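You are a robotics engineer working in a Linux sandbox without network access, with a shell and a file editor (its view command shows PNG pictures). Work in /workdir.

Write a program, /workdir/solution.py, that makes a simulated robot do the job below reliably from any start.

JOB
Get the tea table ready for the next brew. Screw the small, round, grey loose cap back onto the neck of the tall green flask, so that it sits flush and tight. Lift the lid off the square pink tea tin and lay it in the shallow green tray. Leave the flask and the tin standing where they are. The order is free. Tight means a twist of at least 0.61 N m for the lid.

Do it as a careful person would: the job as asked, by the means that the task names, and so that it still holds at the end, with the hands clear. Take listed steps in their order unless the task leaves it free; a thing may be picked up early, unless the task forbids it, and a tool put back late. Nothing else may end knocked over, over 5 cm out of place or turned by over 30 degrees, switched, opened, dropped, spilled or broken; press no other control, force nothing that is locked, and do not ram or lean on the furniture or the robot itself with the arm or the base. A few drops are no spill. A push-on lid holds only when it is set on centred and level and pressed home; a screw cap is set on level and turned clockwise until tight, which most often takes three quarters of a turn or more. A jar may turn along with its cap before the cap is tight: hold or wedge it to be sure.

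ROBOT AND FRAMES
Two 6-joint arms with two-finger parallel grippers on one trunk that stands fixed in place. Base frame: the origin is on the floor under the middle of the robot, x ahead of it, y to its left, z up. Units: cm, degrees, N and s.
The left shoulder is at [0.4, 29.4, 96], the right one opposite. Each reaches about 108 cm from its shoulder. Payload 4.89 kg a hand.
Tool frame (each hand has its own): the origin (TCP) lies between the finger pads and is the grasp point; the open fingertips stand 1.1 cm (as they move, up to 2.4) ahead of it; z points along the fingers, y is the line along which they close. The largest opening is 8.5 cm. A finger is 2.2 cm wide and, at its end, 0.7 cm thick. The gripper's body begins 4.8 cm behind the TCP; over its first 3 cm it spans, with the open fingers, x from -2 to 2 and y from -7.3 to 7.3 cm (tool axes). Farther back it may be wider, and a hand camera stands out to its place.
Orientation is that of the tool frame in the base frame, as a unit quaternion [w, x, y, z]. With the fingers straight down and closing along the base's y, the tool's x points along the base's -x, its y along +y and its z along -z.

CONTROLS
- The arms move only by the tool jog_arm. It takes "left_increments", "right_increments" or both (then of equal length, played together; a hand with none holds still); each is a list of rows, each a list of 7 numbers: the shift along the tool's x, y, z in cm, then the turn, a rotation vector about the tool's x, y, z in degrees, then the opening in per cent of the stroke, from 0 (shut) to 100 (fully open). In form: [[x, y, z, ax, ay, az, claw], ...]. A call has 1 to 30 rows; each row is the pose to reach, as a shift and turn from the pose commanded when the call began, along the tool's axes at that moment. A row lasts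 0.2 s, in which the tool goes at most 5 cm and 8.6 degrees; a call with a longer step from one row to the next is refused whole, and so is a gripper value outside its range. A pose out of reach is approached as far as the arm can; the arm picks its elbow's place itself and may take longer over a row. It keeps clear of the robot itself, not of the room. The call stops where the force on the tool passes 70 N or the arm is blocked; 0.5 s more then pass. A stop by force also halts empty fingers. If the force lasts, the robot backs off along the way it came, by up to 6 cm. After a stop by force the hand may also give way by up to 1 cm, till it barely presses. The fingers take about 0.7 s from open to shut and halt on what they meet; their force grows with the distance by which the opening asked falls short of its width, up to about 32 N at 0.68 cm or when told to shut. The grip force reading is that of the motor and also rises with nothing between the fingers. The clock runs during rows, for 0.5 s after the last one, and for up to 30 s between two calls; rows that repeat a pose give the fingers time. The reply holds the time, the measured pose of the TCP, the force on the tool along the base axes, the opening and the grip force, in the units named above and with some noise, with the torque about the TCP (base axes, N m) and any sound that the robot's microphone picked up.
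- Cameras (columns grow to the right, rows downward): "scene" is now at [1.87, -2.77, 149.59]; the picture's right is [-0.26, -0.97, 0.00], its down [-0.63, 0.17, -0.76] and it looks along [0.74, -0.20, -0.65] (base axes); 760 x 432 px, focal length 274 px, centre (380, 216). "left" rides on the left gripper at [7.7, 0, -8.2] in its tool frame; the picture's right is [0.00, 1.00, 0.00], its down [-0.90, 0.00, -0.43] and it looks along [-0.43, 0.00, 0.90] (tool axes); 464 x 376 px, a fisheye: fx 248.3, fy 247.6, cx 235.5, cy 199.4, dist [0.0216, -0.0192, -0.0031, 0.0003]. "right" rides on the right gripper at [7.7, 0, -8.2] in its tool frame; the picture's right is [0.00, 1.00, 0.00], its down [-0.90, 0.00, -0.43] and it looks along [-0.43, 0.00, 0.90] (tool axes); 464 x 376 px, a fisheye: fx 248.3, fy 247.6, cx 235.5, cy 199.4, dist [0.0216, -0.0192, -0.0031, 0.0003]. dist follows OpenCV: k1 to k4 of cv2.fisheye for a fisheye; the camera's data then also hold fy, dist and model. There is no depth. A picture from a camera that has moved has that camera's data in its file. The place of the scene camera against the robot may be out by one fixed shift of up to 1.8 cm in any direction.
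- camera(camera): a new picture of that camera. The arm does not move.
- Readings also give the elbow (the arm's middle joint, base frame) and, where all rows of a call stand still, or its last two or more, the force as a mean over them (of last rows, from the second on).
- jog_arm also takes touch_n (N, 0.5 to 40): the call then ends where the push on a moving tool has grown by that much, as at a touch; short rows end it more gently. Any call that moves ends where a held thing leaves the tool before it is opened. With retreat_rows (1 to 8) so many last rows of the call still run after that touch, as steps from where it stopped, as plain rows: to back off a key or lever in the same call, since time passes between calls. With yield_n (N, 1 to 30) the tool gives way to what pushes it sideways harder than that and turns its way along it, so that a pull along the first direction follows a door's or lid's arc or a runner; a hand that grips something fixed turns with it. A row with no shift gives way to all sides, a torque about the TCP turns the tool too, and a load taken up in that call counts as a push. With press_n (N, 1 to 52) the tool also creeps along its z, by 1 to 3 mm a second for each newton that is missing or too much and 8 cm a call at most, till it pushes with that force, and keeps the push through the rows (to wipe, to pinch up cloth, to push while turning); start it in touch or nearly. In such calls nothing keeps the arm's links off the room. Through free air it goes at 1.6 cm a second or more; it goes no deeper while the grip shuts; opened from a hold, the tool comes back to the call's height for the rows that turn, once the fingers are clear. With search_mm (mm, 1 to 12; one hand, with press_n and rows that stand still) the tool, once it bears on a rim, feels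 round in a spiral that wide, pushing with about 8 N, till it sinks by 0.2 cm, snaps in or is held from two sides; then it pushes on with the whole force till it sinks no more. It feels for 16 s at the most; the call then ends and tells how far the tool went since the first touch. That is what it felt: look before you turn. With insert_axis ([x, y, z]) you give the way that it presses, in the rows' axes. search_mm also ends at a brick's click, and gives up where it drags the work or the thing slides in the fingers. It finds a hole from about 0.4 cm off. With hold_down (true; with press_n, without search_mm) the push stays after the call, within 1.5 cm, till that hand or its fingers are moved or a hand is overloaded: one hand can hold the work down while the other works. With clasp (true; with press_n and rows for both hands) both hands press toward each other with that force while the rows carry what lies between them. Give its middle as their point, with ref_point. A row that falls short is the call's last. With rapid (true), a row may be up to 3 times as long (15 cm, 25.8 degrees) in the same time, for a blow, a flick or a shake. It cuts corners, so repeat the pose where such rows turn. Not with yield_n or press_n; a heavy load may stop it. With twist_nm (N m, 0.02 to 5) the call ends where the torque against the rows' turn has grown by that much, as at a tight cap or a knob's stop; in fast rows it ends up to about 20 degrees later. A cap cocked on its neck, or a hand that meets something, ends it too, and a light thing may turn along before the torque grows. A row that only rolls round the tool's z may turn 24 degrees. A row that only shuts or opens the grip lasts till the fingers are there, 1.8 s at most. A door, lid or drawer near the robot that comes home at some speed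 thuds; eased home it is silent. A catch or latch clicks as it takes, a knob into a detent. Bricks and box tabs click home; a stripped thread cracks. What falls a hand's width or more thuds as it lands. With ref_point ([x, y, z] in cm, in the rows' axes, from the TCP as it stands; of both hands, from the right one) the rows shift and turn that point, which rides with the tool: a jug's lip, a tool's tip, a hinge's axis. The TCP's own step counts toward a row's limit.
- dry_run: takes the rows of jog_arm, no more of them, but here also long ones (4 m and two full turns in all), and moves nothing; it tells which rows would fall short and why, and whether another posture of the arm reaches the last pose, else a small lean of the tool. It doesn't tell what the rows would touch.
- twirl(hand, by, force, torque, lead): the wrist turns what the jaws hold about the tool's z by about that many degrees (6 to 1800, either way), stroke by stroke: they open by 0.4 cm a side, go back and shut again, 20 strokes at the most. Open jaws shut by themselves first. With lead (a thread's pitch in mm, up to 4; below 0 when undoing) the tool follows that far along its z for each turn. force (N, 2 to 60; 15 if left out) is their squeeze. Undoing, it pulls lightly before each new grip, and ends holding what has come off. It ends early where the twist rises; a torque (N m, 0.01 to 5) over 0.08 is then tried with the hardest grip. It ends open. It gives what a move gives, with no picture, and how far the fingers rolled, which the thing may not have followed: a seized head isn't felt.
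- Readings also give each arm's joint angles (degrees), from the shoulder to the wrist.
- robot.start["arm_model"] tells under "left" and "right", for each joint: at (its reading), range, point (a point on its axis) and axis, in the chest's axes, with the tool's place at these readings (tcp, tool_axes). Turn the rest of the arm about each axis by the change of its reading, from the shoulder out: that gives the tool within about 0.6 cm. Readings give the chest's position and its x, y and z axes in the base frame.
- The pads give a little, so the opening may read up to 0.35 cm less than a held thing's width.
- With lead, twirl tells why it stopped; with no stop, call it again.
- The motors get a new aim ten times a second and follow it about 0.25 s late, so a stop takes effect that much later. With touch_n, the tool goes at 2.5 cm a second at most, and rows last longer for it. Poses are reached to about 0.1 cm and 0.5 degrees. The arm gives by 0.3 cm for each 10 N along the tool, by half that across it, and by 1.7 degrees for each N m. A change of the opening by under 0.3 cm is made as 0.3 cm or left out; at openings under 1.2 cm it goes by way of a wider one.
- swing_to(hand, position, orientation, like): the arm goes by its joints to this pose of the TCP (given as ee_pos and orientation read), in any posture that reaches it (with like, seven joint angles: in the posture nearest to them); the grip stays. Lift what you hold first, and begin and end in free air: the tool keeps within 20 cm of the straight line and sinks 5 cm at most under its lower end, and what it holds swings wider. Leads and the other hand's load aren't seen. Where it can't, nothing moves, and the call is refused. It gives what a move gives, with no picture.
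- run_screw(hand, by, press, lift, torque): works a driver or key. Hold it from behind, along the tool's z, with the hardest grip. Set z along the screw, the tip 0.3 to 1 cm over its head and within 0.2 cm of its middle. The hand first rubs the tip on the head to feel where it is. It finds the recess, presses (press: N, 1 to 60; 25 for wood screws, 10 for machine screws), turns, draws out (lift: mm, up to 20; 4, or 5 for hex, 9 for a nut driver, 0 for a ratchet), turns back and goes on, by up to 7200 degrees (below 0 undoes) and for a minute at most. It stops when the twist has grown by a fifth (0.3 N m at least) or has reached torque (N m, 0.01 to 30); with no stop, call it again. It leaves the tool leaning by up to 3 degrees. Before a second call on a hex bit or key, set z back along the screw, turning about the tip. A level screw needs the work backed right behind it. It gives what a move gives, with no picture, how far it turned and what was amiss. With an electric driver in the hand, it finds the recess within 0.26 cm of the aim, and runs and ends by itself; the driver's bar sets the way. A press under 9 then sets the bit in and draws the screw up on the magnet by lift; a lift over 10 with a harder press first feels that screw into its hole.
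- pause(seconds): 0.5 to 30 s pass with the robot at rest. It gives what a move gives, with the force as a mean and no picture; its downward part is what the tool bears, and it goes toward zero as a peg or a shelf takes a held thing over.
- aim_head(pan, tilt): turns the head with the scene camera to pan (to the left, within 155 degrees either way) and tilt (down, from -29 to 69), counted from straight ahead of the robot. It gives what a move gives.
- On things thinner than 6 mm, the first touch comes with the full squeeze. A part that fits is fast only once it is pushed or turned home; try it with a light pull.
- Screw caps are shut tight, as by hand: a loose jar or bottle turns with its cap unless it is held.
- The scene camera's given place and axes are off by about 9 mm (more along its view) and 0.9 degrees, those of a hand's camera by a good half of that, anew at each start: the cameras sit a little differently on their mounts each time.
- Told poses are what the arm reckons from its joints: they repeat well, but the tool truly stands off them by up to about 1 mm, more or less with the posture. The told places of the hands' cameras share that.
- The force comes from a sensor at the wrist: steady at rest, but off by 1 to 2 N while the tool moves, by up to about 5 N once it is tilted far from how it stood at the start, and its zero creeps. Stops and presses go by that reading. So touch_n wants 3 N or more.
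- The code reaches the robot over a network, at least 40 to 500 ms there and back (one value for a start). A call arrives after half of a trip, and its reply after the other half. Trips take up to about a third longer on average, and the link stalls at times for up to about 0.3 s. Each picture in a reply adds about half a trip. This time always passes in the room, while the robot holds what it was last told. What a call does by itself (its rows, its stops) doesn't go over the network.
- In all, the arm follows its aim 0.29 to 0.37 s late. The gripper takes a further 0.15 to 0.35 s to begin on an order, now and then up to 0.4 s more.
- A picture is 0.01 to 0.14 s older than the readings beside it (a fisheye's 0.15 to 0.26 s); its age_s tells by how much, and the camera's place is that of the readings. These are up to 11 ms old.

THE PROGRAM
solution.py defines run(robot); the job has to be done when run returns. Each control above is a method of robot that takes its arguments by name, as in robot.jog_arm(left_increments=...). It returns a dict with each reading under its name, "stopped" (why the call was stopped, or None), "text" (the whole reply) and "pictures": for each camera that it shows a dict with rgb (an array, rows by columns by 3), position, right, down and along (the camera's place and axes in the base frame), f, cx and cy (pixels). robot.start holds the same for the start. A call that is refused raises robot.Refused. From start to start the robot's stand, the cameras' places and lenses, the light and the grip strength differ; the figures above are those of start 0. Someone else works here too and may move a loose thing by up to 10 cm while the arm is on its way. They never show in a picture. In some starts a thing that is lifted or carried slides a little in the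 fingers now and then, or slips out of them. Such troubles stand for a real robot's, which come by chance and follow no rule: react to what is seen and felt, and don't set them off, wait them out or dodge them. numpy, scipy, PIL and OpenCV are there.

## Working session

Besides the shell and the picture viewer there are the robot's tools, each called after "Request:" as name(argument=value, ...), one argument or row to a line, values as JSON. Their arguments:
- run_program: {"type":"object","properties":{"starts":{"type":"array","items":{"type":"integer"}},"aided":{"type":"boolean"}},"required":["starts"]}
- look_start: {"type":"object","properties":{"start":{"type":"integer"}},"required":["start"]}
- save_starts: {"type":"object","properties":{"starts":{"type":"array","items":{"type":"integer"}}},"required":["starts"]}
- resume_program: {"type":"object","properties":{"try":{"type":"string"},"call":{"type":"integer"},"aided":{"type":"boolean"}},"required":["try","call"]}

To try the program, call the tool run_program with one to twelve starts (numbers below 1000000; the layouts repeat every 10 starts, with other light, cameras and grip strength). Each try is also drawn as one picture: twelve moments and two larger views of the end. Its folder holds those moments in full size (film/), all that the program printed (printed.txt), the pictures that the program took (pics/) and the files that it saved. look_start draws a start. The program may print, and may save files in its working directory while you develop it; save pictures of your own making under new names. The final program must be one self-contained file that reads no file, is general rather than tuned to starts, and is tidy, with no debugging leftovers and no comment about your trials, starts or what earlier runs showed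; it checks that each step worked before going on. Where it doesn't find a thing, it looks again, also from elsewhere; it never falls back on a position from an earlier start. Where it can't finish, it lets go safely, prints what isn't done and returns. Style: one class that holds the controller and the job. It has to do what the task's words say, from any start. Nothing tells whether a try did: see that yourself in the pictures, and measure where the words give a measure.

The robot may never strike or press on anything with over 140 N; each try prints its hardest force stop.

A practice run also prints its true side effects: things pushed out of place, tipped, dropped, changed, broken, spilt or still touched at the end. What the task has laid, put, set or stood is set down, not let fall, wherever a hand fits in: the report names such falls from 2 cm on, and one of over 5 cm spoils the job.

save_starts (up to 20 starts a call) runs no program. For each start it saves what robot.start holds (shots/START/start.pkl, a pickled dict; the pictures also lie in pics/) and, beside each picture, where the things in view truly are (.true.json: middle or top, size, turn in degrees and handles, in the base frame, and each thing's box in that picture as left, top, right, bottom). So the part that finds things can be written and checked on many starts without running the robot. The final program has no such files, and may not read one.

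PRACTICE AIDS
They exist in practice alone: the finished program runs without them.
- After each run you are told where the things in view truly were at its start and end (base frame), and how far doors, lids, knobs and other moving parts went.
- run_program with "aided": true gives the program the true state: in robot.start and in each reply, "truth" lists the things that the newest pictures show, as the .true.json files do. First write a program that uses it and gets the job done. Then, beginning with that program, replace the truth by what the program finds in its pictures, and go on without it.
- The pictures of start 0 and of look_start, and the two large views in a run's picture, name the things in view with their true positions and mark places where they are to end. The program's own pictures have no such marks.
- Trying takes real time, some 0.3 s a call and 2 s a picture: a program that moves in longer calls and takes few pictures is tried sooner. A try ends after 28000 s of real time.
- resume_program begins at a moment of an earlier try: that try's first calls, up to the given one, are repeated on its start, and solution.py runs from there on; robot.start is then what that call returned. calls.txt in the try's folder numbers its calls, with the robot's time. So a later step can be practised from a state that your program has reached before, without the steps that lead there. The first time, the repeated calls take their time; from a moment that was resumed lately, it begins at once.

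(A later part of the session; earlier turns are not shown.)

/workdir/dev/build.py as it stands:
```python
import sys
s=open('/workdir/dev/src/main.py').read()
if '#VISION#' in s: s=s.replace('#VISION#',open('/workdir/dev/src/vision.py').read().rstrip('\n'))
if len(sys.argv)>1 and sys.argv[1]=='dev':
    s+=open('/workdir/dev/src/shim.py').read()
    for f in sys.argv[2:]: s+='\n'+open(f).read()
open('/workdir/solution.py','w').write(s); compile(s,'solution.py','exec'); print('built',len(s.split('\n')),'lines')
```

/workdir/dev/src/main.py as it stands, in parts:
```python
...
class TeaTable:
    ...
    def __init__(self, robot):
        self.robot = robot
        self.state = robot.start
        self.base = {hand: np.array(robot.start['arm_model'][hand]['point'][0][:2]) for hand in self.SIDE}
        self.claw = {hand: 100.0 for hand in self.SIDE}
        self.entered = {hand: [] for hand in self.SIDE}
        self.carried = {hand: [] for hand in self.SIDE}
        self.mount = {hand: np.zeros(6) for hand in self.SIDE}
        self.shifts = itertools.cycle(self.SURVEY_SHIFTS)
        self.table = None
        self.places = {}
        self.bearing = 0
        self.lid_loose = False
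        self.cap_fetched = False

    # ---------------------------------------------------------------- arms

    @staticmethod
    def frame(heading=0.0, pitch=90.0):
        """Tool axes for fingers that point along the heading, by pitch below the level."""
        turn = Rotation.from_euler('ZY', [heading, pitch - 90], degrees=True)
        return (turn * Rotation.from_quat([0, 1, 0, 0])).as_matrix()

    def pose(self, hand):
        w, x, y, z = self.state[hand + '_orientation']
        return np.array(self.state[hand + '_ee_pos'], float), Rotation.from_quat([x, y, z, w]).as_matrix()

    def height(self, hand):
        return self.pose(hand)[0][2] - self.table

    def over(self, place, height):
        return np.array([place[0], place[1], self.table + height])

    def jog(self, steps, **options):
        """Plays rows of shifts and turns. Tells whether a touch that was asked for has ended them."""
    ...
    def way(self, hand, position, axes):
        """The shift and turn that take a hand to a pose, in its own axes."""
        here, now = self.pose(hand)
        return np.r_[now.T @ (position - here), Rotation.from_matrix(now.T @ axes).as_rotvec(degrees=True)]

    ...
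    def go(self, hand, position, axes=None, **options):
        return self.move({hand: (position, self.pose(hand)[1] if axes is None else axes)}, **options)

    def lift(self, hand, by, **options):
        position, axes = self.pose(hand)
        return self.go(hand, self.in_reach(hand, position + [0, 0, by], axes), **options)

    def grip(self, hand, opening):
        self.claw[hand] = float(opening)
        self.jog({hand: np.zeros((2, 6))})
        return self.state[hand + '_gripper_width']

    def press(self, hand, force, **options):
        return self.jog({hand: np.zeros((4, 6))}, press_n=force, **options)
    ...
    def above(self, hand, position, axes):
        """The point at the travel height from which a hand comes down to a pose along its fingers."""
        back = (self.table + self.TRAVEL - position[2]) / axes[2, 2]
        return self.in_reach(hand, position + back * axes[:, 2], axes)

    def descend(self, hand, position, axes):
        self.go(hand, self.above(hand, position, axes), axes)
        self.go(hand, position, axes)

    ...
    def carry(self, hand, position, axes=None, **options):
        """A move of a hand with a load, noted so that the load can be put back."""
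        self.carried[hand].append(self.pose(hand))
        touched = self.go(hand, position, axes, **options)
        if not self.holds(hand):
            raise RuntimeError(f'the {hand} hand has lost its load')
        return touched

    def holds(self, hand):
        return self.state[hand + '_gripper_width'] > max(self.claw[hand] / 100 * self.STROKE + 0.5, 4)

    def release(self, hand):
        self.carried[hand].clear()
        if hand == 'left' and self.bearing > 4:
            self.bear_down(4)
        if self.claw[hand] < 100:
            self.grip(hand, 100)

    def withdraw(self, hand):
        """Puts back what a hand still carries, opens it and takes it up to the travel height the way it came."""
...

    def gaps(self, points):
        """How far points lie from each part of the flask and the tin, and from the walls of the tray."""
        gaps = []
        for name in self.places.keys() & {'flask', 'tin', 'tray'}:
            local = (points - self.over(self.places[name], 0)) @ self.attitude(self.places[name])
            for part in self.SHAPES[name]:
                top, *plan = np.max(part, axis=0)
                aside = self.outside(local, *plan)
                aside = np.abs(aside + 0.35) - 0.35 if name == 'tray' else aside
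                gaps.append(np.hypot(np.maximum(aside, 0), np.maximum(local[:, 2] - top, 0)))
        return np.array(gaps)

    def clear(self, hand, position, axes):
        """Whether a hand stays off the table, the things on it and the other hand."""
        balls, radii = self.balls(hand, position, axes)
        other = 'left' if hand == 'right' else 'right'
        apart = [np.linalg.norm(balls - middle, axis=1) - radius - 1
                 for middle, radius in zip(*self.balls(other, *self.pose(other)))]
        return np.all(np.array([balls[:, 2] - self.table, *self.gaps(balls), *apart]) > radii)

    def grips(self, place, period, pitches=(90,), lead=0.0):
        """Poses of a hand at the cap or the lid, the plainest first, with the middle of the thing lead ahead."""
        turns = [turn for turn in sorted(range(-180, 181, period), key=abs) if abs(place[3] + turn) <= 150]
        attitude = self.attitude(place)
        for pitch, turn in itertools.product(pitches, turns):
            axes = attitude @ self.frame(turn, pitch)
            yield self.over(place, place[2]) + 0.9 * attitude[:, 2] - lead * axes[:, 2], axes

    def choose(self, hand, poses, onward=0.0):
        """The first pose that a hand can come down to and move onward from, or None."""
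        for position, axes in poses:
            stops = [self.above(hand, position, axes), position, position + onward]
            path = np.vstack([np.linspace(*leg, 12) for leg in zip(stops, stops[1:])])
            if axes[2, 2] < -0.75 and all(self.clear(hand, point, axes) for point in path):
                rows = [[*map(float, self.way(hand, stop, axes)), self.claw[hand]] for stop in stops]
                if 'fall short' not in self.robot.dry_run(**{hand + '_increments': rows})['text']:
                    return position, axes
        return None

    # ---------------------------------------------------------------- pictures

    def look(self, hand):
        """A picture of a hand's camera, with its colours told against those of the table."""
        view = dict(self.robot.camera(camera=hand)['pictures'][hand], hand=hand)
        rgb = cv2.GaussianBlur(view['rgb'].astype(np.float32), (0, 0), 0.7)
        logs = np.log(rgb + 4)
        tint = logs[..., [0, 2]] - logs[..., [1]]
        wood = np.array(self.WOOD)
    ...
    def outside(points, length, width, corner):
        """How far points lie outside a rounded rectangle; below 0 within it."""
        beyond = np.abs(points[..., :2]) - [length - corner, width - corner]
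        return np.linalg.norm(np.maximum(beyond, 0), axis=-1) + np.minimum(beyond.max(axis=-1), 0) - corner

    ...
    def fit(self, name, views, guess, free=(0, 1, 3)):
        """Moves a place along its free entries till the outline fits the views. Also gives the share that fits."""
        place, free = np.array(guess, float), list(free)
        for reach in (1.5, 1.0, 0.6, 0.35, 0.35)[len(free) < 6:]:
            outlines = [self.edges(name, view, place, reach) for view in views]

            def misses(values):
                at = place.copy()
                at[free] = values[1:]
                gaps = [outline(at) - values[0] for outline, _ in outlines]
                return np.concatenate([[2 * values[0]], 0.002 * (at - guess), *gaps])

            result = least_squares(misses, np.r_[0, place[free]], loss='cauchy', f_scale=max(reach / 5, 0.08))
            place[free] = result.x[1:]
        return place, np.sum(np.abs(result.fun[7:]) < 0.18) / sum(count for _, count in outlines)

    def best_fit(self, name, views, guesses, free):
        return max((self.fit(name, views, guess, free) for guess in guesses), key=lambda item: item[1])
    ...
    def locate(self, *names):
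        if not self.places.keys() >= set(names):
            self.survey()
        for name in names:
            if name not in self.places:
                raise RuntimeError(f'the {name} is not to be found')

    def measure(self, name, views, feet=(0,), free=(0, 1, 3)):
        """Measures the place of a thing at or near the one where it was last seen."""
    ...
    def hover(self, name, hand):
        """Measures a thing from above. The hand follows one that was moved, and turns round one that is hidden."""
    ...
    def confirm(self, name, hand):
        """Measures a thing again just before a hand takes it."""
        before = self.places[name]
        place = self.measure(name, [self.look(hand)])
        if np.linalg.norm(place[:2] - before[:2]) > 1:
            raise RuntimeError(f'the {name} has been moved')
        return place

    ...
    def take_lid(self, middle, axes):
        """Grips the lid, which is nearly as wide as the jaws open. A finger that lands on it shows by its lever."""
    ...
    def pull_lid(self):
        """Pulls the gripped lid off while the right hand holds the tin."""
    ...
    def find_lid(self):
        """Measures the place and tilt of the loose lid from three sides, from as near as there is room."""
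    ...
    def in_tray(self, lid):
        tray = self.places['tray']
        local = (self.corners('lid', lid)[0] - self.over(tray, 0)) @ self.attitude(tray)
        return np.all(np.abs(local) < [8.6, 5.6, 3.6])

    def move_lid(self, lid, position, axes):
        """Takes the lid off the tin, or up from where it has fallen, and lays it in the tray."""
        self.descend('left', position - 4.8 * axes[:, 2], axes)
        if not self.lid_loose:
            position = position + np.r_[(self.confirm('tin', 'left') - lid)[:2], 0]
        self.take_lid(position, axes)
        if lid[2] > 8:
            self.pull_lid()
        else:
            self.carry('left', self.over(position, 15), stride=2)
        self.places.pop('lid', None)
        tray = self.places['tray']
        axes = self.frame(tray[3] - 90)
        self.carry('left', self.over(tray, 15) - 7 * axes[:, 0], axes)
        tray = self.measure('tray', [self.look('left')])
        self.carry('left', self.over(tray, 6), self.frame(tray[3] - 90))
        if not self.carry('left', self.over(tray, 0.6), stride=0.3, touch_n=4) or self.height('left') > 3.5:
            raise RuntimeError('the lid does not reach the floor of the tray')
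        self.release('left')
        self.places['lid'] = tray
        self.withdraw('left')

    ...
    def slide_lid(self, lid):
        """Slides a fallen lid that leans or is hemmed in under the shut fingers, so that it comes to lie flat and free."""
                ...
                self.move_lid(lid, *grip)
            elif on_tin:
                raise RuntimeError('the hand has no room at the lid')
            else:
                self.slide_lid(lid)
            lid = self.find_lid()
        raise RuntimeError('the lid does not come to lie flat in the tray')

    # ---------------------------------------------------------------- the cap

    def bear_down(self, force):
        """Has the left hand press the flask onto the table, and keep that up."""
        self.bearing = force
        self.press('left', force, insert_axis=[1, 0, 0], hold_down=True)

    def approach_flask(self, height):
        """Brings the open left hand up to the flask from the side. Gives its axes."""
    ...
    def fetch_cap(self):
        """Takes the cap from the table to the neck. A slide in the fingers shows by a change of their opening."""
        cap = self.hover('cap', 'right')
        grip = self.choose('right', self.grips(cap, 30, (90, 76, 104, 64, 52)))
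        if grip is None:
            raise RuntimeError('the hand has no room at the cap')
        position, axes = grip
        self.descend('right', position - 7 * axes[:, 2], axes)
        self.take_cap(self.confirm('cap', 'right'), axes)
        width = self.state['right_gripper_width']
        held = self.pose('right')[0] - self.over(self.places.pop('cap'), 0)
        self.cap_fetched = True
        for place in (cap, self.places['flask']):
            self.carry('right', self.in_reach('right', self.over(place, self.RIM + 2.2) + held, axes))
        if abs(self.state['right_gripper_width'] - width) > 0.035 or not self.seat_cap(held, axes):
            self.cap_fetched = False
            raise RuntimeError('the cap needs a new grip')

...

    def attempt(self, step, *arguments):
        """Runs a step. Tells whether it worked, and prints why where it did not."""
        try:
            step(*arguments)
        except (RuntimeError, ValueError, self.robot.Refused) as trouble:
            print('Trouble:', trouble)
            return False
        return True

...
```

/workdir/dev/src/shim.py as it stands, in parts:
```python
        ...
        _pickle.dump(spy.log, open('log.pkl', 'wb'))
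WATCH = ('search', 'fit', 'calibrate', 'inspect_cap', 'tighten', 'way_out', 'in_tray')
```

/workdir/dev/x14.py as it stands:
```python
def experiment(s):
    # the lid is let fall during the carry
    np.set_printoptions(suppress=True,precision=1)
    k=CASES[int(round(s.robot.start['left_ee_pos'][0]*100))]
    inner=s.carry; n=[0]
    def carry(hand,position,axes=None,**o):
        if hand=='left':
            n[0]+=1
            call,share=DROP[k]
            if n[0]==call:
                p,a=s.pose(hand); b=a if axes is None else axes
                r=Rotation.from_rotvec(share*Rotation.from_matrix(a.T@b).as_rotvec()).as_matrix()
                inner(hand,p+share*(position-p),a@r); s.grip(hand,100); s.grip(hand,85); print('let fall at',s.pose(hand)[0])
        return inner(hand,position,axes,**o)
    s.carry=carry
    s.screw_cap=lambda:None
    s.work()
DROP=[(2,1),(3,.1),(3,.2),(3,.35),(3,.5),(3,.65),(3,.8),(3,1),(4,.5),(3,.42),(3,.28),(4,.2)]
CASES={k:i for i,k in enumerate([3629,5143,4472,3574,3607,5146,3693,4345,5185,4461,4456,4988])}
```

Request:
run_program(
  starts=[0,1,2,3,4,5,6,7,9,10],
  aided=true,
)

```text
start 0: the program ran to its end; ended at 182 s after 113 calls; force stops 0; side effects: none; picture: runs/036_start0/film.png
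truly, at the start (base frame, cm): tea flask middle [75.0, -15.0, 92.9], turned 0.0 degrees; tea tin middle [77.0, 5.0, 85.6], turned 0.0 degrees
truly, at the end (base frame, cm): tea flask middle [75.0, -15.0, 92.9], turned 0.0 degrees; tea tin middle [77.1, 5.3, 85.6], turned -1.0 degrees; lid middle [73.0, 21.9, 81.3], turned -90.0 degrees; kit tray middle [73.0, 22.0, 81.5], turned 0.0 degrees; lid middle [80.0, -30.0, 80.9], turned 0.0 degrees
truly, parts that move: kettle lid turns from 0 (shut) to 82 (open) degrees: -0 at the start, -0 to -0 on the way, -0 at the end; kettle switch turns from 0 (shut) to 14 (open) degrees: 0 at the start, 0 to 0 on the way, 0 at the end; first aid drawer slides from 0 (shut) to 312 (open) mm: 0 at the start, 0 to 0 on the way, 0 at the end; tea drawer slides from 0 (shut) to 312 (open) mm: 0 at the start, 0 to 0 on the way, 0 at the end
let fall at [77.   5.2 94.5]
Trouble: the left hand has lost its load
The lid lies in the tray and the cap is tight.

start 1: the program ran to its end; ended at 490 s after 237 calls; force stops 0; side effects: kit tray was pushed out of place; picture: runs/036_start1/film.png
truly, at the start (base frame, cm): tea flask middle [70.0, -10.0, 92.9], turned 0.0 degrees; tea tin middle [72.0, 10.0, 85.6], turned 0.0 degrees; lid middle [72.0, 10.0, 90.7], turned 0.0 degrees; kit tray middle [68.0, 27.0, 81.5], turned 0.0 degrees
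truly, at the end (base frame, cm): tea flask middle [70.0, -10.0, 92.9], turned 0.0 degrees; tea tin middle [72.0, 9.9, 85.6], turned 0.0 degrees; lid middle [66.0, 30.9, 81.3], turned 1.0 degrees; kit tray middle [66.4, 31.8, 81.5], turned 0.0 degrees; lid middle [75.0, -25.0, 80.9], turned 0.0 degrees
truly, parts that move: kettle lid turns from 0 (shut) to 82 (open) degrees: -0 at the start, -0 to -0 on the way, -0 at the end; kettle switch turns from 0 (shut) to 14 (open) degrees: 0 at the start, 0 to 0 on the way, 0 at the end; first aid drawer slides from 0 (shut) to 312 (open) mm: 0 at the start, 0 to 0 on the way, 0 at the end; tea drawer slides from 0 (shut) to 312 (open) mm: 0 at the start, 0 to 0 on the way, 0 at the end
let fall at [71.7 10.9 94.5]
Trouble: the left hand has lost its load
Trouble: the lid does not come to lie flat in the tray
The lid lies in the tray and the cap is tight.

start 2: the program ran to its end; ended at 266 s after 145 calls; force stops 0; side effects: kit tray was pushed out of place; picture: runs/036_start2/film.png
truly, at the start (base frame, cm): tea flask middle [75.0, -10.0, 92.9], turned 0.0 degrees; tea tin middle [77.0, 10.0, 85.6], turned 0.0 degrees
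truly, at the end (base frame, cm): tea flask middle [75.0, -10.0, 92.9], turned 0.0 degrees; tea tin middle [77.0, 10.1, 85.6], turned 0.0 degrees; lid middle [80.0, -25.0, 80.9], turned 0.0 degrees; lid middle [77.9, 35.7, 81.3], turned 7.0 degrees; kit tray middle [78.0, 35.8, 81.5], turned 6.0 degrees
truly, parts that move: kettle lid turns from 0 (shut) to 82 (open) degrees: -0 at the start, -0 to -0 on the way, -0 at the end; kettle switch turns from 0 (shut) to 14 (open) degrees: 0 at the start, 0 to 0 on the way, 0 at the end; first aid drawer slides from 0 (shut) to 312 (open) mm: 0 at the start, 0 to 0 on the way, 0 at the end; tea drawer slides from 0 (shut) to 312 (open) mm: 0 at the start, 0 to 0 on the way, 0 at the end
let fall at [76.2 12.  94.6]
Trouble: the left hand has lost its load
The lid lies in the tray and the cap is tight.

start 3: the program ran to its end; ended at 1323 s after 670 calls; force stops 0; side effects: kit tray was pushed out of place; picture: runs/036_start3/film.png
truly, at the start (base frame, cm): tea flask middle [75.0, -15.0, 92.9], turned 0.0 degrees; tea tin middle [77.0, 5.0, 85.6], turned 0.0 degrees
truly, at the end (base frame, cm): tea flask middle [75.0, -15.0, 92.9], turned 0.0 degrees; tea tin middle [77.0, 5.1, 85.6], turned 0.0 degrees; lid middle [80.0, -30.0, 80.9], turned 0.0 degrees
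truly, parts that move: kettle lid turns from 0 (shut) to 82 (open) degrees: -0 at the start, -0 to -0 on the way, -0 at the end; kettle switch turns from 0 (shut) to 14 (open) degrees: 0 at the start, 0 to 0 on the way, 0 at the end; first aid drawer slides from 0 (shut) to 312 (open) mm: 0 at the start, 0 to 0 on the way, 0 at the end; tea drawer slides from 0 (shut) to 312 (open) mm: 0 at the start, 0 to 0 on the way, 0 at the end
let fall at [75.8  8.5 94.5]
Trouble: the left hand has lost its load
Trouble: the lid does not come to lie flat in the tray
Trouble: the lid does not come to lie flat in the tray
Trouble: the tray is not to be found
Trouble: the lid does not come to lie flat in the tray
Trouble: the lid does not come to lie flat in the tray
Not done: laying the lid in the tray

start 4: the program ran to its end; ended at 203 s after 103 calls; force stops 0; side effects: none; picture: runs/036_start4/film.png
truly, at the start (base frame, cm): tea flask middle [70.0, -10.0, 92.9], turned 0.0 degrees; tea tin middle [72.0, 10.0, 85.6], turned 0.0 degrees
truly, at the end (base frame, cm): tea flask middle [70.0, -10.0, 92.9], turned 0.0 degrees; tea tin middle [72.0, 10.0, 85.6], turned 0.0 degrees; lid middle [67.9, 27.0, 81.3], turned -91.0 degrees; kit tray middle [68.0, 27.1, 81.5], turned -1.0 degrees; lid middle [75.0, -25.0, 80.9], turned 0.0 degrees
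truly, parts that move: kettle lid turns from 0 (shut) to 82 (open) degrees: -0 at the start, -0 to -0 on the way, -0 at the end; kettle switch turns from 0 (shut) to 14 (open) degrees: 0 at the start, 0 to 0 on the way, 0 at the end; first aid drawer slides from 0 (shut) to 312 (open) mm: 0 at the start, 0 to 0 on the way, 0 at the end; tea drawer slides from 0 (shut) to 312 (open) mm: 0 at the start, 0 to 0 on the way, 0 at the end
let fall at [69.9 14.9 94.6]
Trouble: the left hand has lost its load
The lid lies in the tray and the cap is tight.

start 5: the program ran to its end; ended at 283 s after 148 calls; force stops 0; side effects: none; picture: runs/036_start5/film.png
truly, at the start (base frame, cm): tea flask middle [75.0, -10.0, 92.9], turned 0.0 degrees; tea tin middle [77.0, 10.0, 85.6], turned 0.0 degrees; lid middle [77.0, 10.0, 90.7], turned 0.0 degrees
truly, at the end (base frame, cm): tea flask middle [75.0, -10.0, 92.9], turned 0.0 degrees; tea tin middle [77.0, 9.9, 85.6], turned 0.0 degrees; lid middle [72.8, 27.7, 81.3], turned -3.0 degrees; kit tray middle [72.7, 27.9, 81.5], turned -4.0 degrees; lid middle [80.0, -25.0, 80.9], turned 0.0 degrees
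truly, parts that move: kettle lid turns from 0 (shut) to 82 (open) degrees: -0 at the start, -0 to -0 on the way, -0 at the end; kettle switch turns from 0 (shut) to 14 (open) degrees: 0 at the start, 0 to 0 on the way, 0 at the end; first aid drawer slides from 0 (shut) to 312 (open) mm: 0 at the start, 0 to 0 on the way, 0 at the end; tea drawer slides from 0 (shut) to 312 (open) mm: 0 at the start, 0 to 0 on the way, 0 at the end
let fall at [74.5 16.2 94.8]
Trouble: the left hand has lost its load
The lid lies in the tray and the cap is tight.

start 6: the program crashed; ended at 320 s after 176 calls; force stops 0; side effects: none; picture: runs/036_start6/film.png
truly, at the start (base frame, cm): tea flask middle [75.0, -15.0, 92.9], turned 0.0 degrees; tea tin middle [77.0, 5.0, 85.6], turned 0.0 degrees
truly, at the end (base frame, cm): tea flask middle [75.0, -15.0, 92.9], turned 0.0 degrees; tea tin middle [77.0, 5.1, 85.6], turned 0.0 degrees; lid middle [73.6, 13.5, 82.4], turned -92.0 degrees; kit tray middle [70.1, 22.6, 81.5], turned -1.0 degrees
truly, parts that move: kettle lid turns from 0 (shut) to 82 (open) degrees: -0 at the start, -0 to -0 on the way, -0 at the end; kettle switch turns from 0 (shut) to 14 (open) degrees: 0 at the start, 0 to 0 on the way, 0 at the end; first aid drawer slides from 0 (shut) to 312 (open) mm: 0 at the start, 0 to 0 on the way, 0 at the end; tea drawer slides from 0 (shut) to 312 (open) mm: 0 at the start, 0 to 0 on the way, 0 at the end
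let fall at [73.7 13.  94.9]
Trouble: the left hand has lost its load
Traceback (most recent call last):
  File "solution.py", line 871, in run
    (globals().get('experiment') or TeaTable.work)(job)
    ~~~~~~~~~~~~~~~~~~~~~~~~~~~~~~~~~~~~~~~~~~~~~~^^^^^
  File "solution.py", line 892, in experiment
    s.work()
    ~~~~~~^^
  File "solution.py", line 810, in work
    if self.attempt(part):
       ~~~~~~~~~~~~^^^^^^
  File "solution.py", line 799, in attempt
    step(*arguments)
    ~~~~^^^^^^^^^^^^
  File "solution.py", line 656, in lay_lid
    lid = self.find_lid()
  File "solution.py", line 581, in find_lid
    return self.measure('lid', views, self.LID_FEET, free=range(6))
           ~~~~~~~~~~~~^^^^^^^^^^^^^^^^^^^^^^^^^^^^^^^^^^^^^^^^^^^^
  File "solution.py", line 506, in measure
    place, share = self.best_fit(name, views, (found, self.places[name]), free)
                   ~~~~~~~~~~~~~^^^^^^^^^^^^^^^^^^^^^^^^^^^^^^^^^^^^^^^^^^^^^^^
  File "solution.py", line 473, in best_fit
    return max((self.fit(name, views, guess, free) for guess in guesses), key=lambda item: item[1])
  File "solution.py", line 473, in <genexpr>
    return max((self.fit(name, views, guess, free) for guess in guesses), key=lambda item: item[1])
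                ~~~~~~~~^^^^^^^^^^^^^^^^^^^^^^^^^^
  File "solution.py", line 866, in spy_
    r = inner(*a, **k); spy.say('    ', name, [x for x in a if isinstance(x, (str, float, int))], [np.round(x, 2).tolist() if x is not None and not isinstance(x, (str, bool, np.bool_)) else x for x in (r if isinstance(r, tuple) else [r])]); return r
  File "solution.py", line 460, in fit
    outlines = [self.edges(name, view, place, reach) for view in views]
                ~~~~~~~~~~^^^^^^^^^^^^^^^^^^^^^^^^^^
  File "solution.py", line 446, in edges
    profile = self.sample(view, self.contrast(name, view), np.dstack([across, np.full(across.shape[:2], level)]))
  File "solution.py", line 261, in sample
    return cv2.remap(image, columns, rows, cv2.INTER_LINEAR, borderValue=unseen)
           ~~~~~~~~~^^^^^^^^^^^^^^^^^^^^^^^^^^^^^^^^^^^^^^^^^^^^^^^^^^^^^^^^^^^^
cv2.error: OpenCV(4.12.0) /io/opencv/modules/imgproc/src/imgwarp.cpp:1703: error: (-215:Assertion failed) !_map1.empty() in function 'remap'

start 7: the program ran to its end; ended at 272 s after 143 calls; force stops 0; side effects: none; picture: runs/036_start7/film.png
truly, at the start (base frame, cm): tea flask middle [70.0, -10.0, 92.9], turned 0.0 degrees; tea tin middle [72.0, 10.0, 85.6], turned 0.0 degrees; lid middle [75.0, -25.0, 80.9], turned 0.0 degrees
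truly, at the end (base frame, cm): tea flask middle [70.0, -10.0, 92.9], turned 0.0 degrees; tea tin middle [69.4, 6.7, 85.6], turned 25.0 degrees; lid middle [68.0, 27.4, 81.3], turned 0.0 degrees; kit tray middle [68.0, 27.2, 81.5], turned 0.0 degrees; lid middle [75.0, -25.0, 80.9], turned 0.0 degrees
truly, parts that move: kettle lid turns from 0 (shut) to 82 (open) degrees: -0 at the start, -0 to -0 on the way, -0 at the end; kettle switch turns from 0 (shut) to 14 (open) degrees: 0 at the start, 0 to 0 on the way, 0 at the end; first aid drawer slides from 0 (shut) to 312 (open) mm: 0 at the start, 0 to 0 on the way, 0 at the end; tea drawer slides from 0 (shut) to 312 (open) mm: 0 at the start, 0 to 0 on the way, 0 at the end
let fall at [67.9 20.1 94.9]
Trouble: the left hand has lost its load
The lid lies in the tray and the cap is tight.

start 9: the program ran to its end; ended at 178 s after 103 calls; force stops 0; side effects: none; picture: runs/036_start9/film.png
truly, at the start (base frame, cm): tea flask middle [75.0, -15.0, 92.9], turned 0.0 degrees; tea tin middle [77.0, 5.0, 85.6], turned 0.0 degrees
truly, at the end (base frame, cm): tea flask middle [75.0, -15.0, 92.9], turned 0.0 degrees; tea tin middle [77.0, 5.1, 85.6], turned 0.0 degrees; kit tray middle [73.0, 22.1, 81.5], turned -1.0 degrees; lid middle [73.1, 22.0, 81.3], turned 89.0 degrees; lid middle [80.0, -30.0, 80.9], turned 0.0 degrees
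truly, parts that move: kettle lid turns from 0 (shut) to 82 (open) degrees: -0 at the start, -0 to -0 on the way, -0 at the end; kettle switch turns from 0 (shut) to 14 (open) degrees: 0 at the start, 0 to 0 on the way, 0 at the end; first aid drawer slides from 0 (shut) to 312 (open) mm: 0 at the start, 0 to 0 on the way, 0 at the end; tea drawer slides from 0 (shut) to 312 (open) mm: 0 at the start, 0 to 0 on the way, 0 at the end
let fall at [75.3  9.2 94.7]
Trouble: the left hand has lost its load
The lid lies in the tray and the cap is tight.

start 10: the program ran to its end; ended at 123 s after 78 calls; force stops 0; side effects: none; picture: runs/036_start10/film.png
truly, at the start (base frame, cm): tea flask middle [75.0, -15.0, 92.9], turned 0.0 degrees; tea tin middle [77.0, 5.0, 85.6], turned 0.0 degrees
truly, at the end (base frame, cm): tea flask middle [75.0, -15.0, 92.9], turned 0.0 degrees; tea tin middle [77.0, 5.1, 85.6], turned 0.0 degrees; kit tray middle [73.0, 22.2, 81.5], turned 0.0 degrees; lid middle [73.4, 22.1, 81.3], turned 58.0 degrees; lid middle [80.0, -30.0, 80.9], turned 0.0 degrees
truly, parts that move: kettle lid turns from 0 (shut) to 82 (open) degrees: -0 at the start, -0 to -0 on the way, -0 at the end; kettle switch turns from 0 (shut) to 14 (open) degrees: 0 at the start, 0 to 0 on the way, 0 at the end; first aid drawer slides from 0 (shut) to 312 (open) mm: 0 at the start, 0 to 0 on the way, 0 at the end; tea drawer slides from 0 (shut) to 312 (open) mm: 0 at the start, 0 to 0 on the way, 0 at the end
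let fall at [76.   7.9 94.5]
Trouble: the left hand has lost its load
The lid lies in the tray and the cap is tight.
```

```bash
cd /workdir && cat > dev/sl.sh <<'E'
#!/bin/bash
grep -E "TRUE \('(lid|tea tin|kit)|way_out|in_tray|slide_lid.*(touch_n|press_n)|left the tool" /workdir/runs/$1/trace.txt | sed -E "s/move<go<//; s/<lay_lid<attempt<experiment//; s/, \(8.2, 8.2, 1.8\)//; s/, \(17.0, 11.0, 3.0\)//; s/, \(7.4, 7.4, 11.3\)//; s/ T\[.*//; s/, 'insert_axis[^}]*//; s/^ +//; s/TRUE //; s/^[0-9]+ t[0-9.]+ //" | grep -v "in_tray.*False" | head -${2:-16} | cut -c1-120
E
chmod +x dev/sl.sh; for k in 1 2 3 5 6 7; do echo "== $k"; dev/sl.sh 036_start$k 15; done
```

```text
== 1
('tea tin') (72.0, 9.9, 85.6, 0.0, 0)
('lid') (67.3, 25.6, 82.6, 7.0, 160)
way_out [] [[2.6, 1.5, -0.0]]
slide_lid  {'touch_n': 3} L [67.37, 24.09, 84.93] F[0.5, -0.2, 0.1]
slide_lid  {'press_n': 5} L [70.41, 25.96, 84.51] F[-0.5, 0.5, 3.9]
('lid') (69.7, 25.9, 82.6, 6.0, 160)
('kit tray') (70.1, 27.2, 81.5, 1.0, 0)
way_out [] [[2.6, 1.5, -0.0]]
slide_lid  {'touch_n': 3} L [69.73, 24.42, 84.68] F[0.3, 0.3, 0.5]
slide_lid  {'press_n': 5} L [72.89, 26.2, 84.58] F[-1.6, -1.1, 6.5]
('lid') (72.7, 27.3, 82.4, 4.0, 163)
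('kit tray') (73.0, 28.3, 81.5, 1.0, 0)
way_out [] [[-2.9, 0.78, -0.0]]
slide_lid  {'touch_n': 3} L [72.78, 25.7, 84.79] F[0.2, 0.0, 1.1]
slide_lid  {'press_n': 5} L [69.36, 26.62, 84.72] F[2.0, -1.2, 5.8]
== 2
('tea tin') (77.0, 10.1, 85.6, 0.0, 0)
('kit tray') (72.9, 27.1, 81.5, 0.0, 0)
('lid') (84.0, 18.4, 82.5, -5.0, 160)
way_out [] [[4.5, 7.79, -0.0]]
slide_lid  {'touch_n': 3} L [83.31, 19.62, 84.96] F[0.6, -1.0, 1.8]
slide_lid  {'press_n': 5} L [88.71, 28.9, 84.88] F[-0.6, -2.4, 6.1]
('kit tray') (78.0, 35.8, 81.5, 6.0, 0)
('lid') (88.8, 27.4, 82.5, -19.0, 159)
way_out [] [[-3.0, -5.2, -0.0]]
slide_lid  {'touch_n': 3} L [88.55, 28.79, 84.9] F[0.1, -0.2, 2.0]
slide_lid  {'press_n': 5} L [84.96, 22.63, 83.21] F[2.3, 2.8, 4.4]
('lid') (85.5, 26.2, 80.9, 10.0, 180)
('lid') (78.6, 28.9, 94.7, 7.0, 180)
('lid') (77.9, 35.7, 81.3, 7.0, 180)
in_tray [] [np.True_]
== 3
('tea tin') (77.0, 5.1, 85.6, 0.0, 0)
('lid') (70.9, 22.6, 82.6, 45.0, 164)
way_out [] [[2.9, -0.78, -0.0]]
slide_lid  {'touch_n': 3} L [70.67, 23.87, 84.91] F[-0.4, -0.3, 1.2]
slide_lid  {'press_n': 5} L [74.17, 23.04, 84.82] F[-1.2, 1.1, 6.4]
('lid') (74.3, 21.8, 82.6, 45.0, 164)
('kit tray') (76.4, 21.2, 81.5, 0.0, 0)
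way_out [] [[2.9, -0.78, -0.0]]
slide_lid  {'touch_n': 3} L [74.12, 23.16, 84.9] F[0.0, -0.1, 1.3]
slide_lid  {'press_n': 5} L [77.58, 22.23, 84.86] F[-1.0, 0.6, 4.2]
('lid') (77.8, 20.9, 82.6, 44.0, 164)
('kit tray') (79.7, 20.4, 81.5, 0.0, 0)
way_out [] [[2.9, -0.78, -0.0]]
slide_lid  {'touch_n': 3} L [77.55, 22.15, 84.88] F[-0.3, 0.0, 1.1]
slide_lid  {'press_n': 5} L [80.98, 21.25, 84.8] F[-1.1, 0.5, 6.0]
== 5
('tea tin') (77.0, 9.9, 85.6, 0.0, 0)
('kit tray') (72.9, 27.1, 81.5, 0.0, 0)
('lid') (72.3, 19.4, 82.7, 90.0, 150)
way_out [] [[-4.24, -4.24, -0.0]]
slide_lid  {'touch_n': 3} L [72.35, 20.66, 85.01] F[0.5, -0.8, 0.6]
slide_lid  {'press_n': 5} L [67.41, 15.69, 83.16] F[2.5, 2.5, 6.0]
('kit tray') (72.3, 27.7, 81.5, -3.0, 0)
('lid') (69.0, 18.5, 82.4, 101.0, 158)
way_out [] [[-2.33, -8.69, -0.0]]
slide_lid  {'touch_n': 3} L [69.13, 19.79, 84.75] F[0.1, -0.5, 0.4]
slide_lid  {'press_n': 5} L [66.41, 9.43, 83.28] F[0.3, 3.1, 4.6]
('kit tray') (72.7, 27.9, 81.5, -4.0, 0)
('lid') (67.0, 13.4, 80.9, 97.0, 180)
('lid') (72.3, 20.8, 94.6, -4.0, 180)
('lid') (72.8, 27.7, 81.3, -3.0, 180)
== 6
('tea tin') (77.0, 5.1, 85.6, 0.0, 0)
('lid') (75.6, 14.2, 82.8, -87.0, 28)
way_out [] [[8.69, -2.33, -0.0]]
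slide_lid  {'touch_n': 3} L [75.61, 15.9, 87.34] F[0.3, -0.3, 1.3]
slide_lid  {'press_n': 5} L [86.05, 13.16, 84.69] F[0.0, 0.4, 0.6]
('lid') (76.9, 14.3, 82.7, -87.0, 28)
('kit tray') (74.1, 22.3, 81.5, 1.0, 0)
way_out [] [[-8.69, -2.33, -0.0]]
slide_lid  {'touch_n': 3} L [76.77, 15.98, 87.23] F[0.6, -0.1, 1.4]
slide_lid  {'press_n': 5} L [66.24, 13.21, 84.8] F[0.8, -0.2, 0.6]
('lid') (75.4, 14.1, 82.6, -93.0, 25)
('kit tray') (72.6, 22.6, 81.5, 0.0, 0)
way_out [] [[-8.69, -2.33, -0.0]]
slide_lid  {'touch_n': 3} L [75.34, 15.58, 86.89] F[0.1, 0.0, 1.7]
slide_lid  {'press_n': 5} L [64.92, 12.8, 84.89] F[-0.5, -0.2, 0.7]
== 7
('tea tin') (72.0, 10.1, 85.6, 0.0, 0)
('kit tray') (68.0, 27.2, 81.5, 0.0, 0)
('lid') (66.8, 17.2, 80.9, 101.0, 180)
way_out [] [[-4.24, -4.24, -0.0]]
slide_lid  {'touch_n': 3} L [66.78, 17.41, 82.95] F[-0.9, -0.2, 0.6]
slide_lid  {'press_n': 5} L [61.7, 12.39, 82.92] F[0.5, 1.4, 3.9]
way_out [] [[-1.5, -2.6, -0.0]]
slide_lid  {'touch_n': 3} L [63.64, 14.76, 82.68] F[-0.7, -0.8, 0.7]
slide_lid  {'press_n': 5} L [61.93, 11.73, 82.65] F[1.4, 1.4, 4.8]
('tea tin') (69.4, 6.7, 85.6, 25.0, 0)
('lid') (67.9, 20.4, 94.6, 0.0, 180)
('lid') (68.0, 27.4, 81.3, 0.0, 180)
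in_tray [] [np.True_]
```

```bash
cd /workdir && cp dev/src/main.py dev/src/main_v36_slide.py && python - <<'E'
p='dev/src/main.py'; s=open(p).read()
def rep(a,b,new):
    global s
    i=s.index(a); j=s.index(b,i); s=s[:i]+new+s[j:]
def sub(a,b):
    global s
    assert s.count(a)==1,(a,s.count(a)); s=s.replace(a,b)
sub("        self.entered = {","        self.gripped = {hand: 0.0 for hand in self.SIDE}\n        self.entered = {")
sub('''        self.jog({hand: np.zeros((2, 6))})
        return self.state[hand + '_gripper_width']
''','''        self.jog({hand: np.zeros((2, 6))})
        self.gripped[hand] = self.state[hand + '_gripper_width']
        return self.gripped[hand]
''')
sub("> max(self.claw[hand] / 100 * self.STROKE + 0.5, 4)","> self.gripped[hand] - 0.5")
sub("        width = self.state['right_gripper_width']\n","")
sub("abs(self.state['right_gripper_width'] - width) > 0.035","abs(self.state['right_gripper_width'] - self.gripped['right']) > 0.035")
rep("    def gaps(self, points)","    # ---------------------------------------------------------------- pictures",'''    def clear(self, hand, position, axes):
        """Whether a hand stays off the table, the other hand, the flask, the tin and the walls of the tray."""
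        balls, radii = self.balls(hand, position, axes)
        other = 'left' if hand == 'right' else 'right'
        gaps = [balls[:, 2] - self.table]
        for middle, radius in zip(*self.balls(other, *self.pose(other))):
            gaps.append(np.linalg.norm(balls - middle, axis=1) - radius - 1)
        for name in self.places.keys() & {'flask', 'tin', 'tray'}:
            local = (balls - self.over(self.places[name], 0)) @ self.attitude(self.places[name])
            for part in self.SHAPES[name]:
                top, *plan = np.max(part, axis=0)
                aside = self.outside(local, *plan)
                aside = np.abs(aside + 0.35) - 0.35 if name == 'tray' else aside
                gaps.append(np.hypot(np.maximum(aside, 0), np.maximum(local[:, 2] - top, 0)))
        return np.all(np.array(gaps) > radii)

    def grips(self, place, period, pitches=(90,), offsets=((0, 0, 0),)):
        """Grips at the cap or the lid, the plainest first: position, axes, pitch and offset from the thing's middle."""
        turns = [turn for turn in sorted(range(-180, 181, period), key=abs) if abs(place[3] + turn) <= 150]
        attitude = self.attitude(place)
        for pitch, offset, turn in itertools.product(pitches, offsets, turns):
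            position = self.over(place, place[2]) + attitude @ (self.frame(turn) @ offset + [0, 0, 0.9])
            yield position, attitude @ self.frame(turn, pitch), pitch, offset

    def choose(self, hand, grips):
        """The first grip that a hand reaches and has room for all the way down, or None."""
        for position, axes, *rest in grips:
            stops = self.above(hand, position, axes), position
            if axes[2, 2] < -0.75 and all(self.clear(hand, point, axes) for point in np.linspace(*stops, 14)):
                rows = [[*map(float, self.way(hand, stop, axes)), self.claw[hand]] for stop in stops]
                if 'fall short' not in self.robot.dry_run(**{hand + '_increments': rows})['text']:
                    return position, axes, *rest
        return None

''')
rep("    def move_lid(self, lid","    # ---------------------------------------------------------------- the cap",'''    def span_lid(self, lid):
        """Takes the lid across its width. Gives the pitch and offset of the grip."""
        grips = self.grips(lid, 90, (90, 76, 104, 64, 52), [(shift, 0, 0) for shift in (0, -1.3, 1.3)])
        position, axes, *grip = self.choose('left', grips) or self.fail('the hand has no room at the lid')
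        self.descend('left', position - 4.8 * axes[:, 2], axes)
        if not self.lid_loose:
            position = position + np.r_[(self.confirm('tin', 'left') - lid)[:2], 0]
        self.take_lid(position, axes)
        return grip

    def pinch_lid(self, lid):
        """Takes a lid that lies upside down by its highest wall, and gives the pitch and offset of the grip.

        Gives None for one that lies upright: its top halts the fingers early.
        """
        self.grip('left', 30)
        walls = [(position + [0, 0, 2], self.frame(np.degrees(np.arctan2(-axes[0, 1], axes[1, 1]))), *rest)
                 for position, axes, *rest in self.grips(lid, 90, offsets=[(0, 3.9, 0), (0, -3.9, 0)])]
        wall = self.choose('left', sorted(walls, key=lambda item: -round(item[0][2], 1)))
        if wall:
            position, axes, *grip = wall
            self.descend('left', position + [0, 0, 3], axes)
            if self.lift('left', -6.5, stride=0.4, touch_n=3) and self.pose('left')[0][2] < position[2] - 0.1:
                self.lift('left', 0.4)
                self.grip('left', 0)
                return grip
            self.go('left', self.above('left', position, axes))
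        self.release('left')
        return None

    def move_lid(self, lid):
        """Takes the lid off the tin, or up from where it has fallen, and lowers it into the tray till it touches."""
        pitch, offset = self.lid_loose and self.pinch_lid(lid) or self.span_lid(lid)
        if lid[2] > 8:
            self.pull_lid()
        else:
            position, axes = self.pose('left')
            self.carry('left', position - 4 * axes[:, 2], stride=1)
            self.carry('left', position + axes[:, 2] / axes[2, 2] * (self.table + 15 - position[2]))
        self.places.pop('lid', None)
        axes = self.frame(self.places['tray'][3] - 90)
        self.carry('left', self.over(self.places['tray'], 15) - 7 * axes[:, 0], axes)
        tray = self.measure('tray', [self.look('left')])
        spot = self.over(tray, 0) + axes @ offset
        self.carry('left', self.over(spot, 7), self.frame(tray[3] - 90, pitch))
        if not self.carry('left', self.over(spot, 0.6), stride=0.3, touch_n=4):
            raise RuntimeError('the lid does not reach the floor of the tray')
        self.grip('left', min(self.claw['left'] + 25, 100))
        self.carried['left'].clear()
        self.places['lid'] = tray
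        self.lift('left', 4)
        self.withdraw('left')

    def lay_lid(self):
        self.locate('tray', 'tin')
        self.hover('tray', 'left')
        lid = self.find_lid() if self.lid_loose else self.hover('tin', 'left') + self.LID_ON_TIN
        if not self.in_tray(lid):
            self.move_lid(lid * [1, 1, 0, 1, 0, 0] if lid[2] < 1.3 else lid)
            if not self.in_tray(self.find_lid()):
                raise RuntimeError('the lid does not lie flat in the tray')

''')
rep("        grip = self.choose('right'","        self.descend('right', position - 7",'''        grips = self.grips(cap, 30, (90, 76, 104, 64, 52))
        position, axes, *_ = self.choose('right', grips) or self.fail('the hand has no room at the cap')
''')
sub('''    def attempt(self, step''','''    @staticmethod
    def fail(reason):
        raise RuntimeError(reason)

    def attempt(self, step''')
sub("except (RuntimeError, ValueError, self.robot.Refused)","except (RuntimeError, ValueError, cv2.error, self.robot.Refused)")
sub('''            place[free] = result.x[1:]
''','''            place[free] = result.x[1:]
            if np.linalg.norm((place - guess)[:3]) > 8:
                return np.array(guess, float), 0.0
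''')
open(p,'w').write(s)
p='dev/src/shim.py'; s=open(p).read()
s=s.replace("'way_out', 'in_tray')","'pinch_lid', 'in_tray')").replace("(r if isinstance(r, tuple) else [r])","(r if isinstance(r, (tuple, list)) else [r])"); open(p,'w').write(s)
E
python dev/build.py dev dev/x14.py; awk 'length>120' dev/src/main.py
cat > dev/sl.sh <<'E'
#!/bin/bash
grep -E "TRUE \('(lid|tea tin|kit)|pinch_lid \[|in_tray|pinch_lid.*touch_n|grip<pinch_lid.* w[01]\.|take_lid.*(touch_n)|grip<take_lid|left the tool|move_lid.*touch_n': 4" /workdir/runs/$1/trace.txt | sed -E "s/move<go<//; s/<(spy_<)?move_lid//; s/<lay_lid<attempt<experiment//; s/, \(8.2, 8.2, 1.8\)//; s/, \(17.0, 11.0, 3.0\)//; s/, \(7.4, 7.4, 11.3\)//; s/ F\[.*T\[[^]]*\]//; s/ j-?[0-9.]+.*//; s/^ +//; s/TRUE //; s/^[0-9]+ t[0-9.]+ //" | grep -v "in_tray.*False" | sed 1,2d | head -${2:-16} | cut -c1-120
E
```

```text
built 886 lines
```

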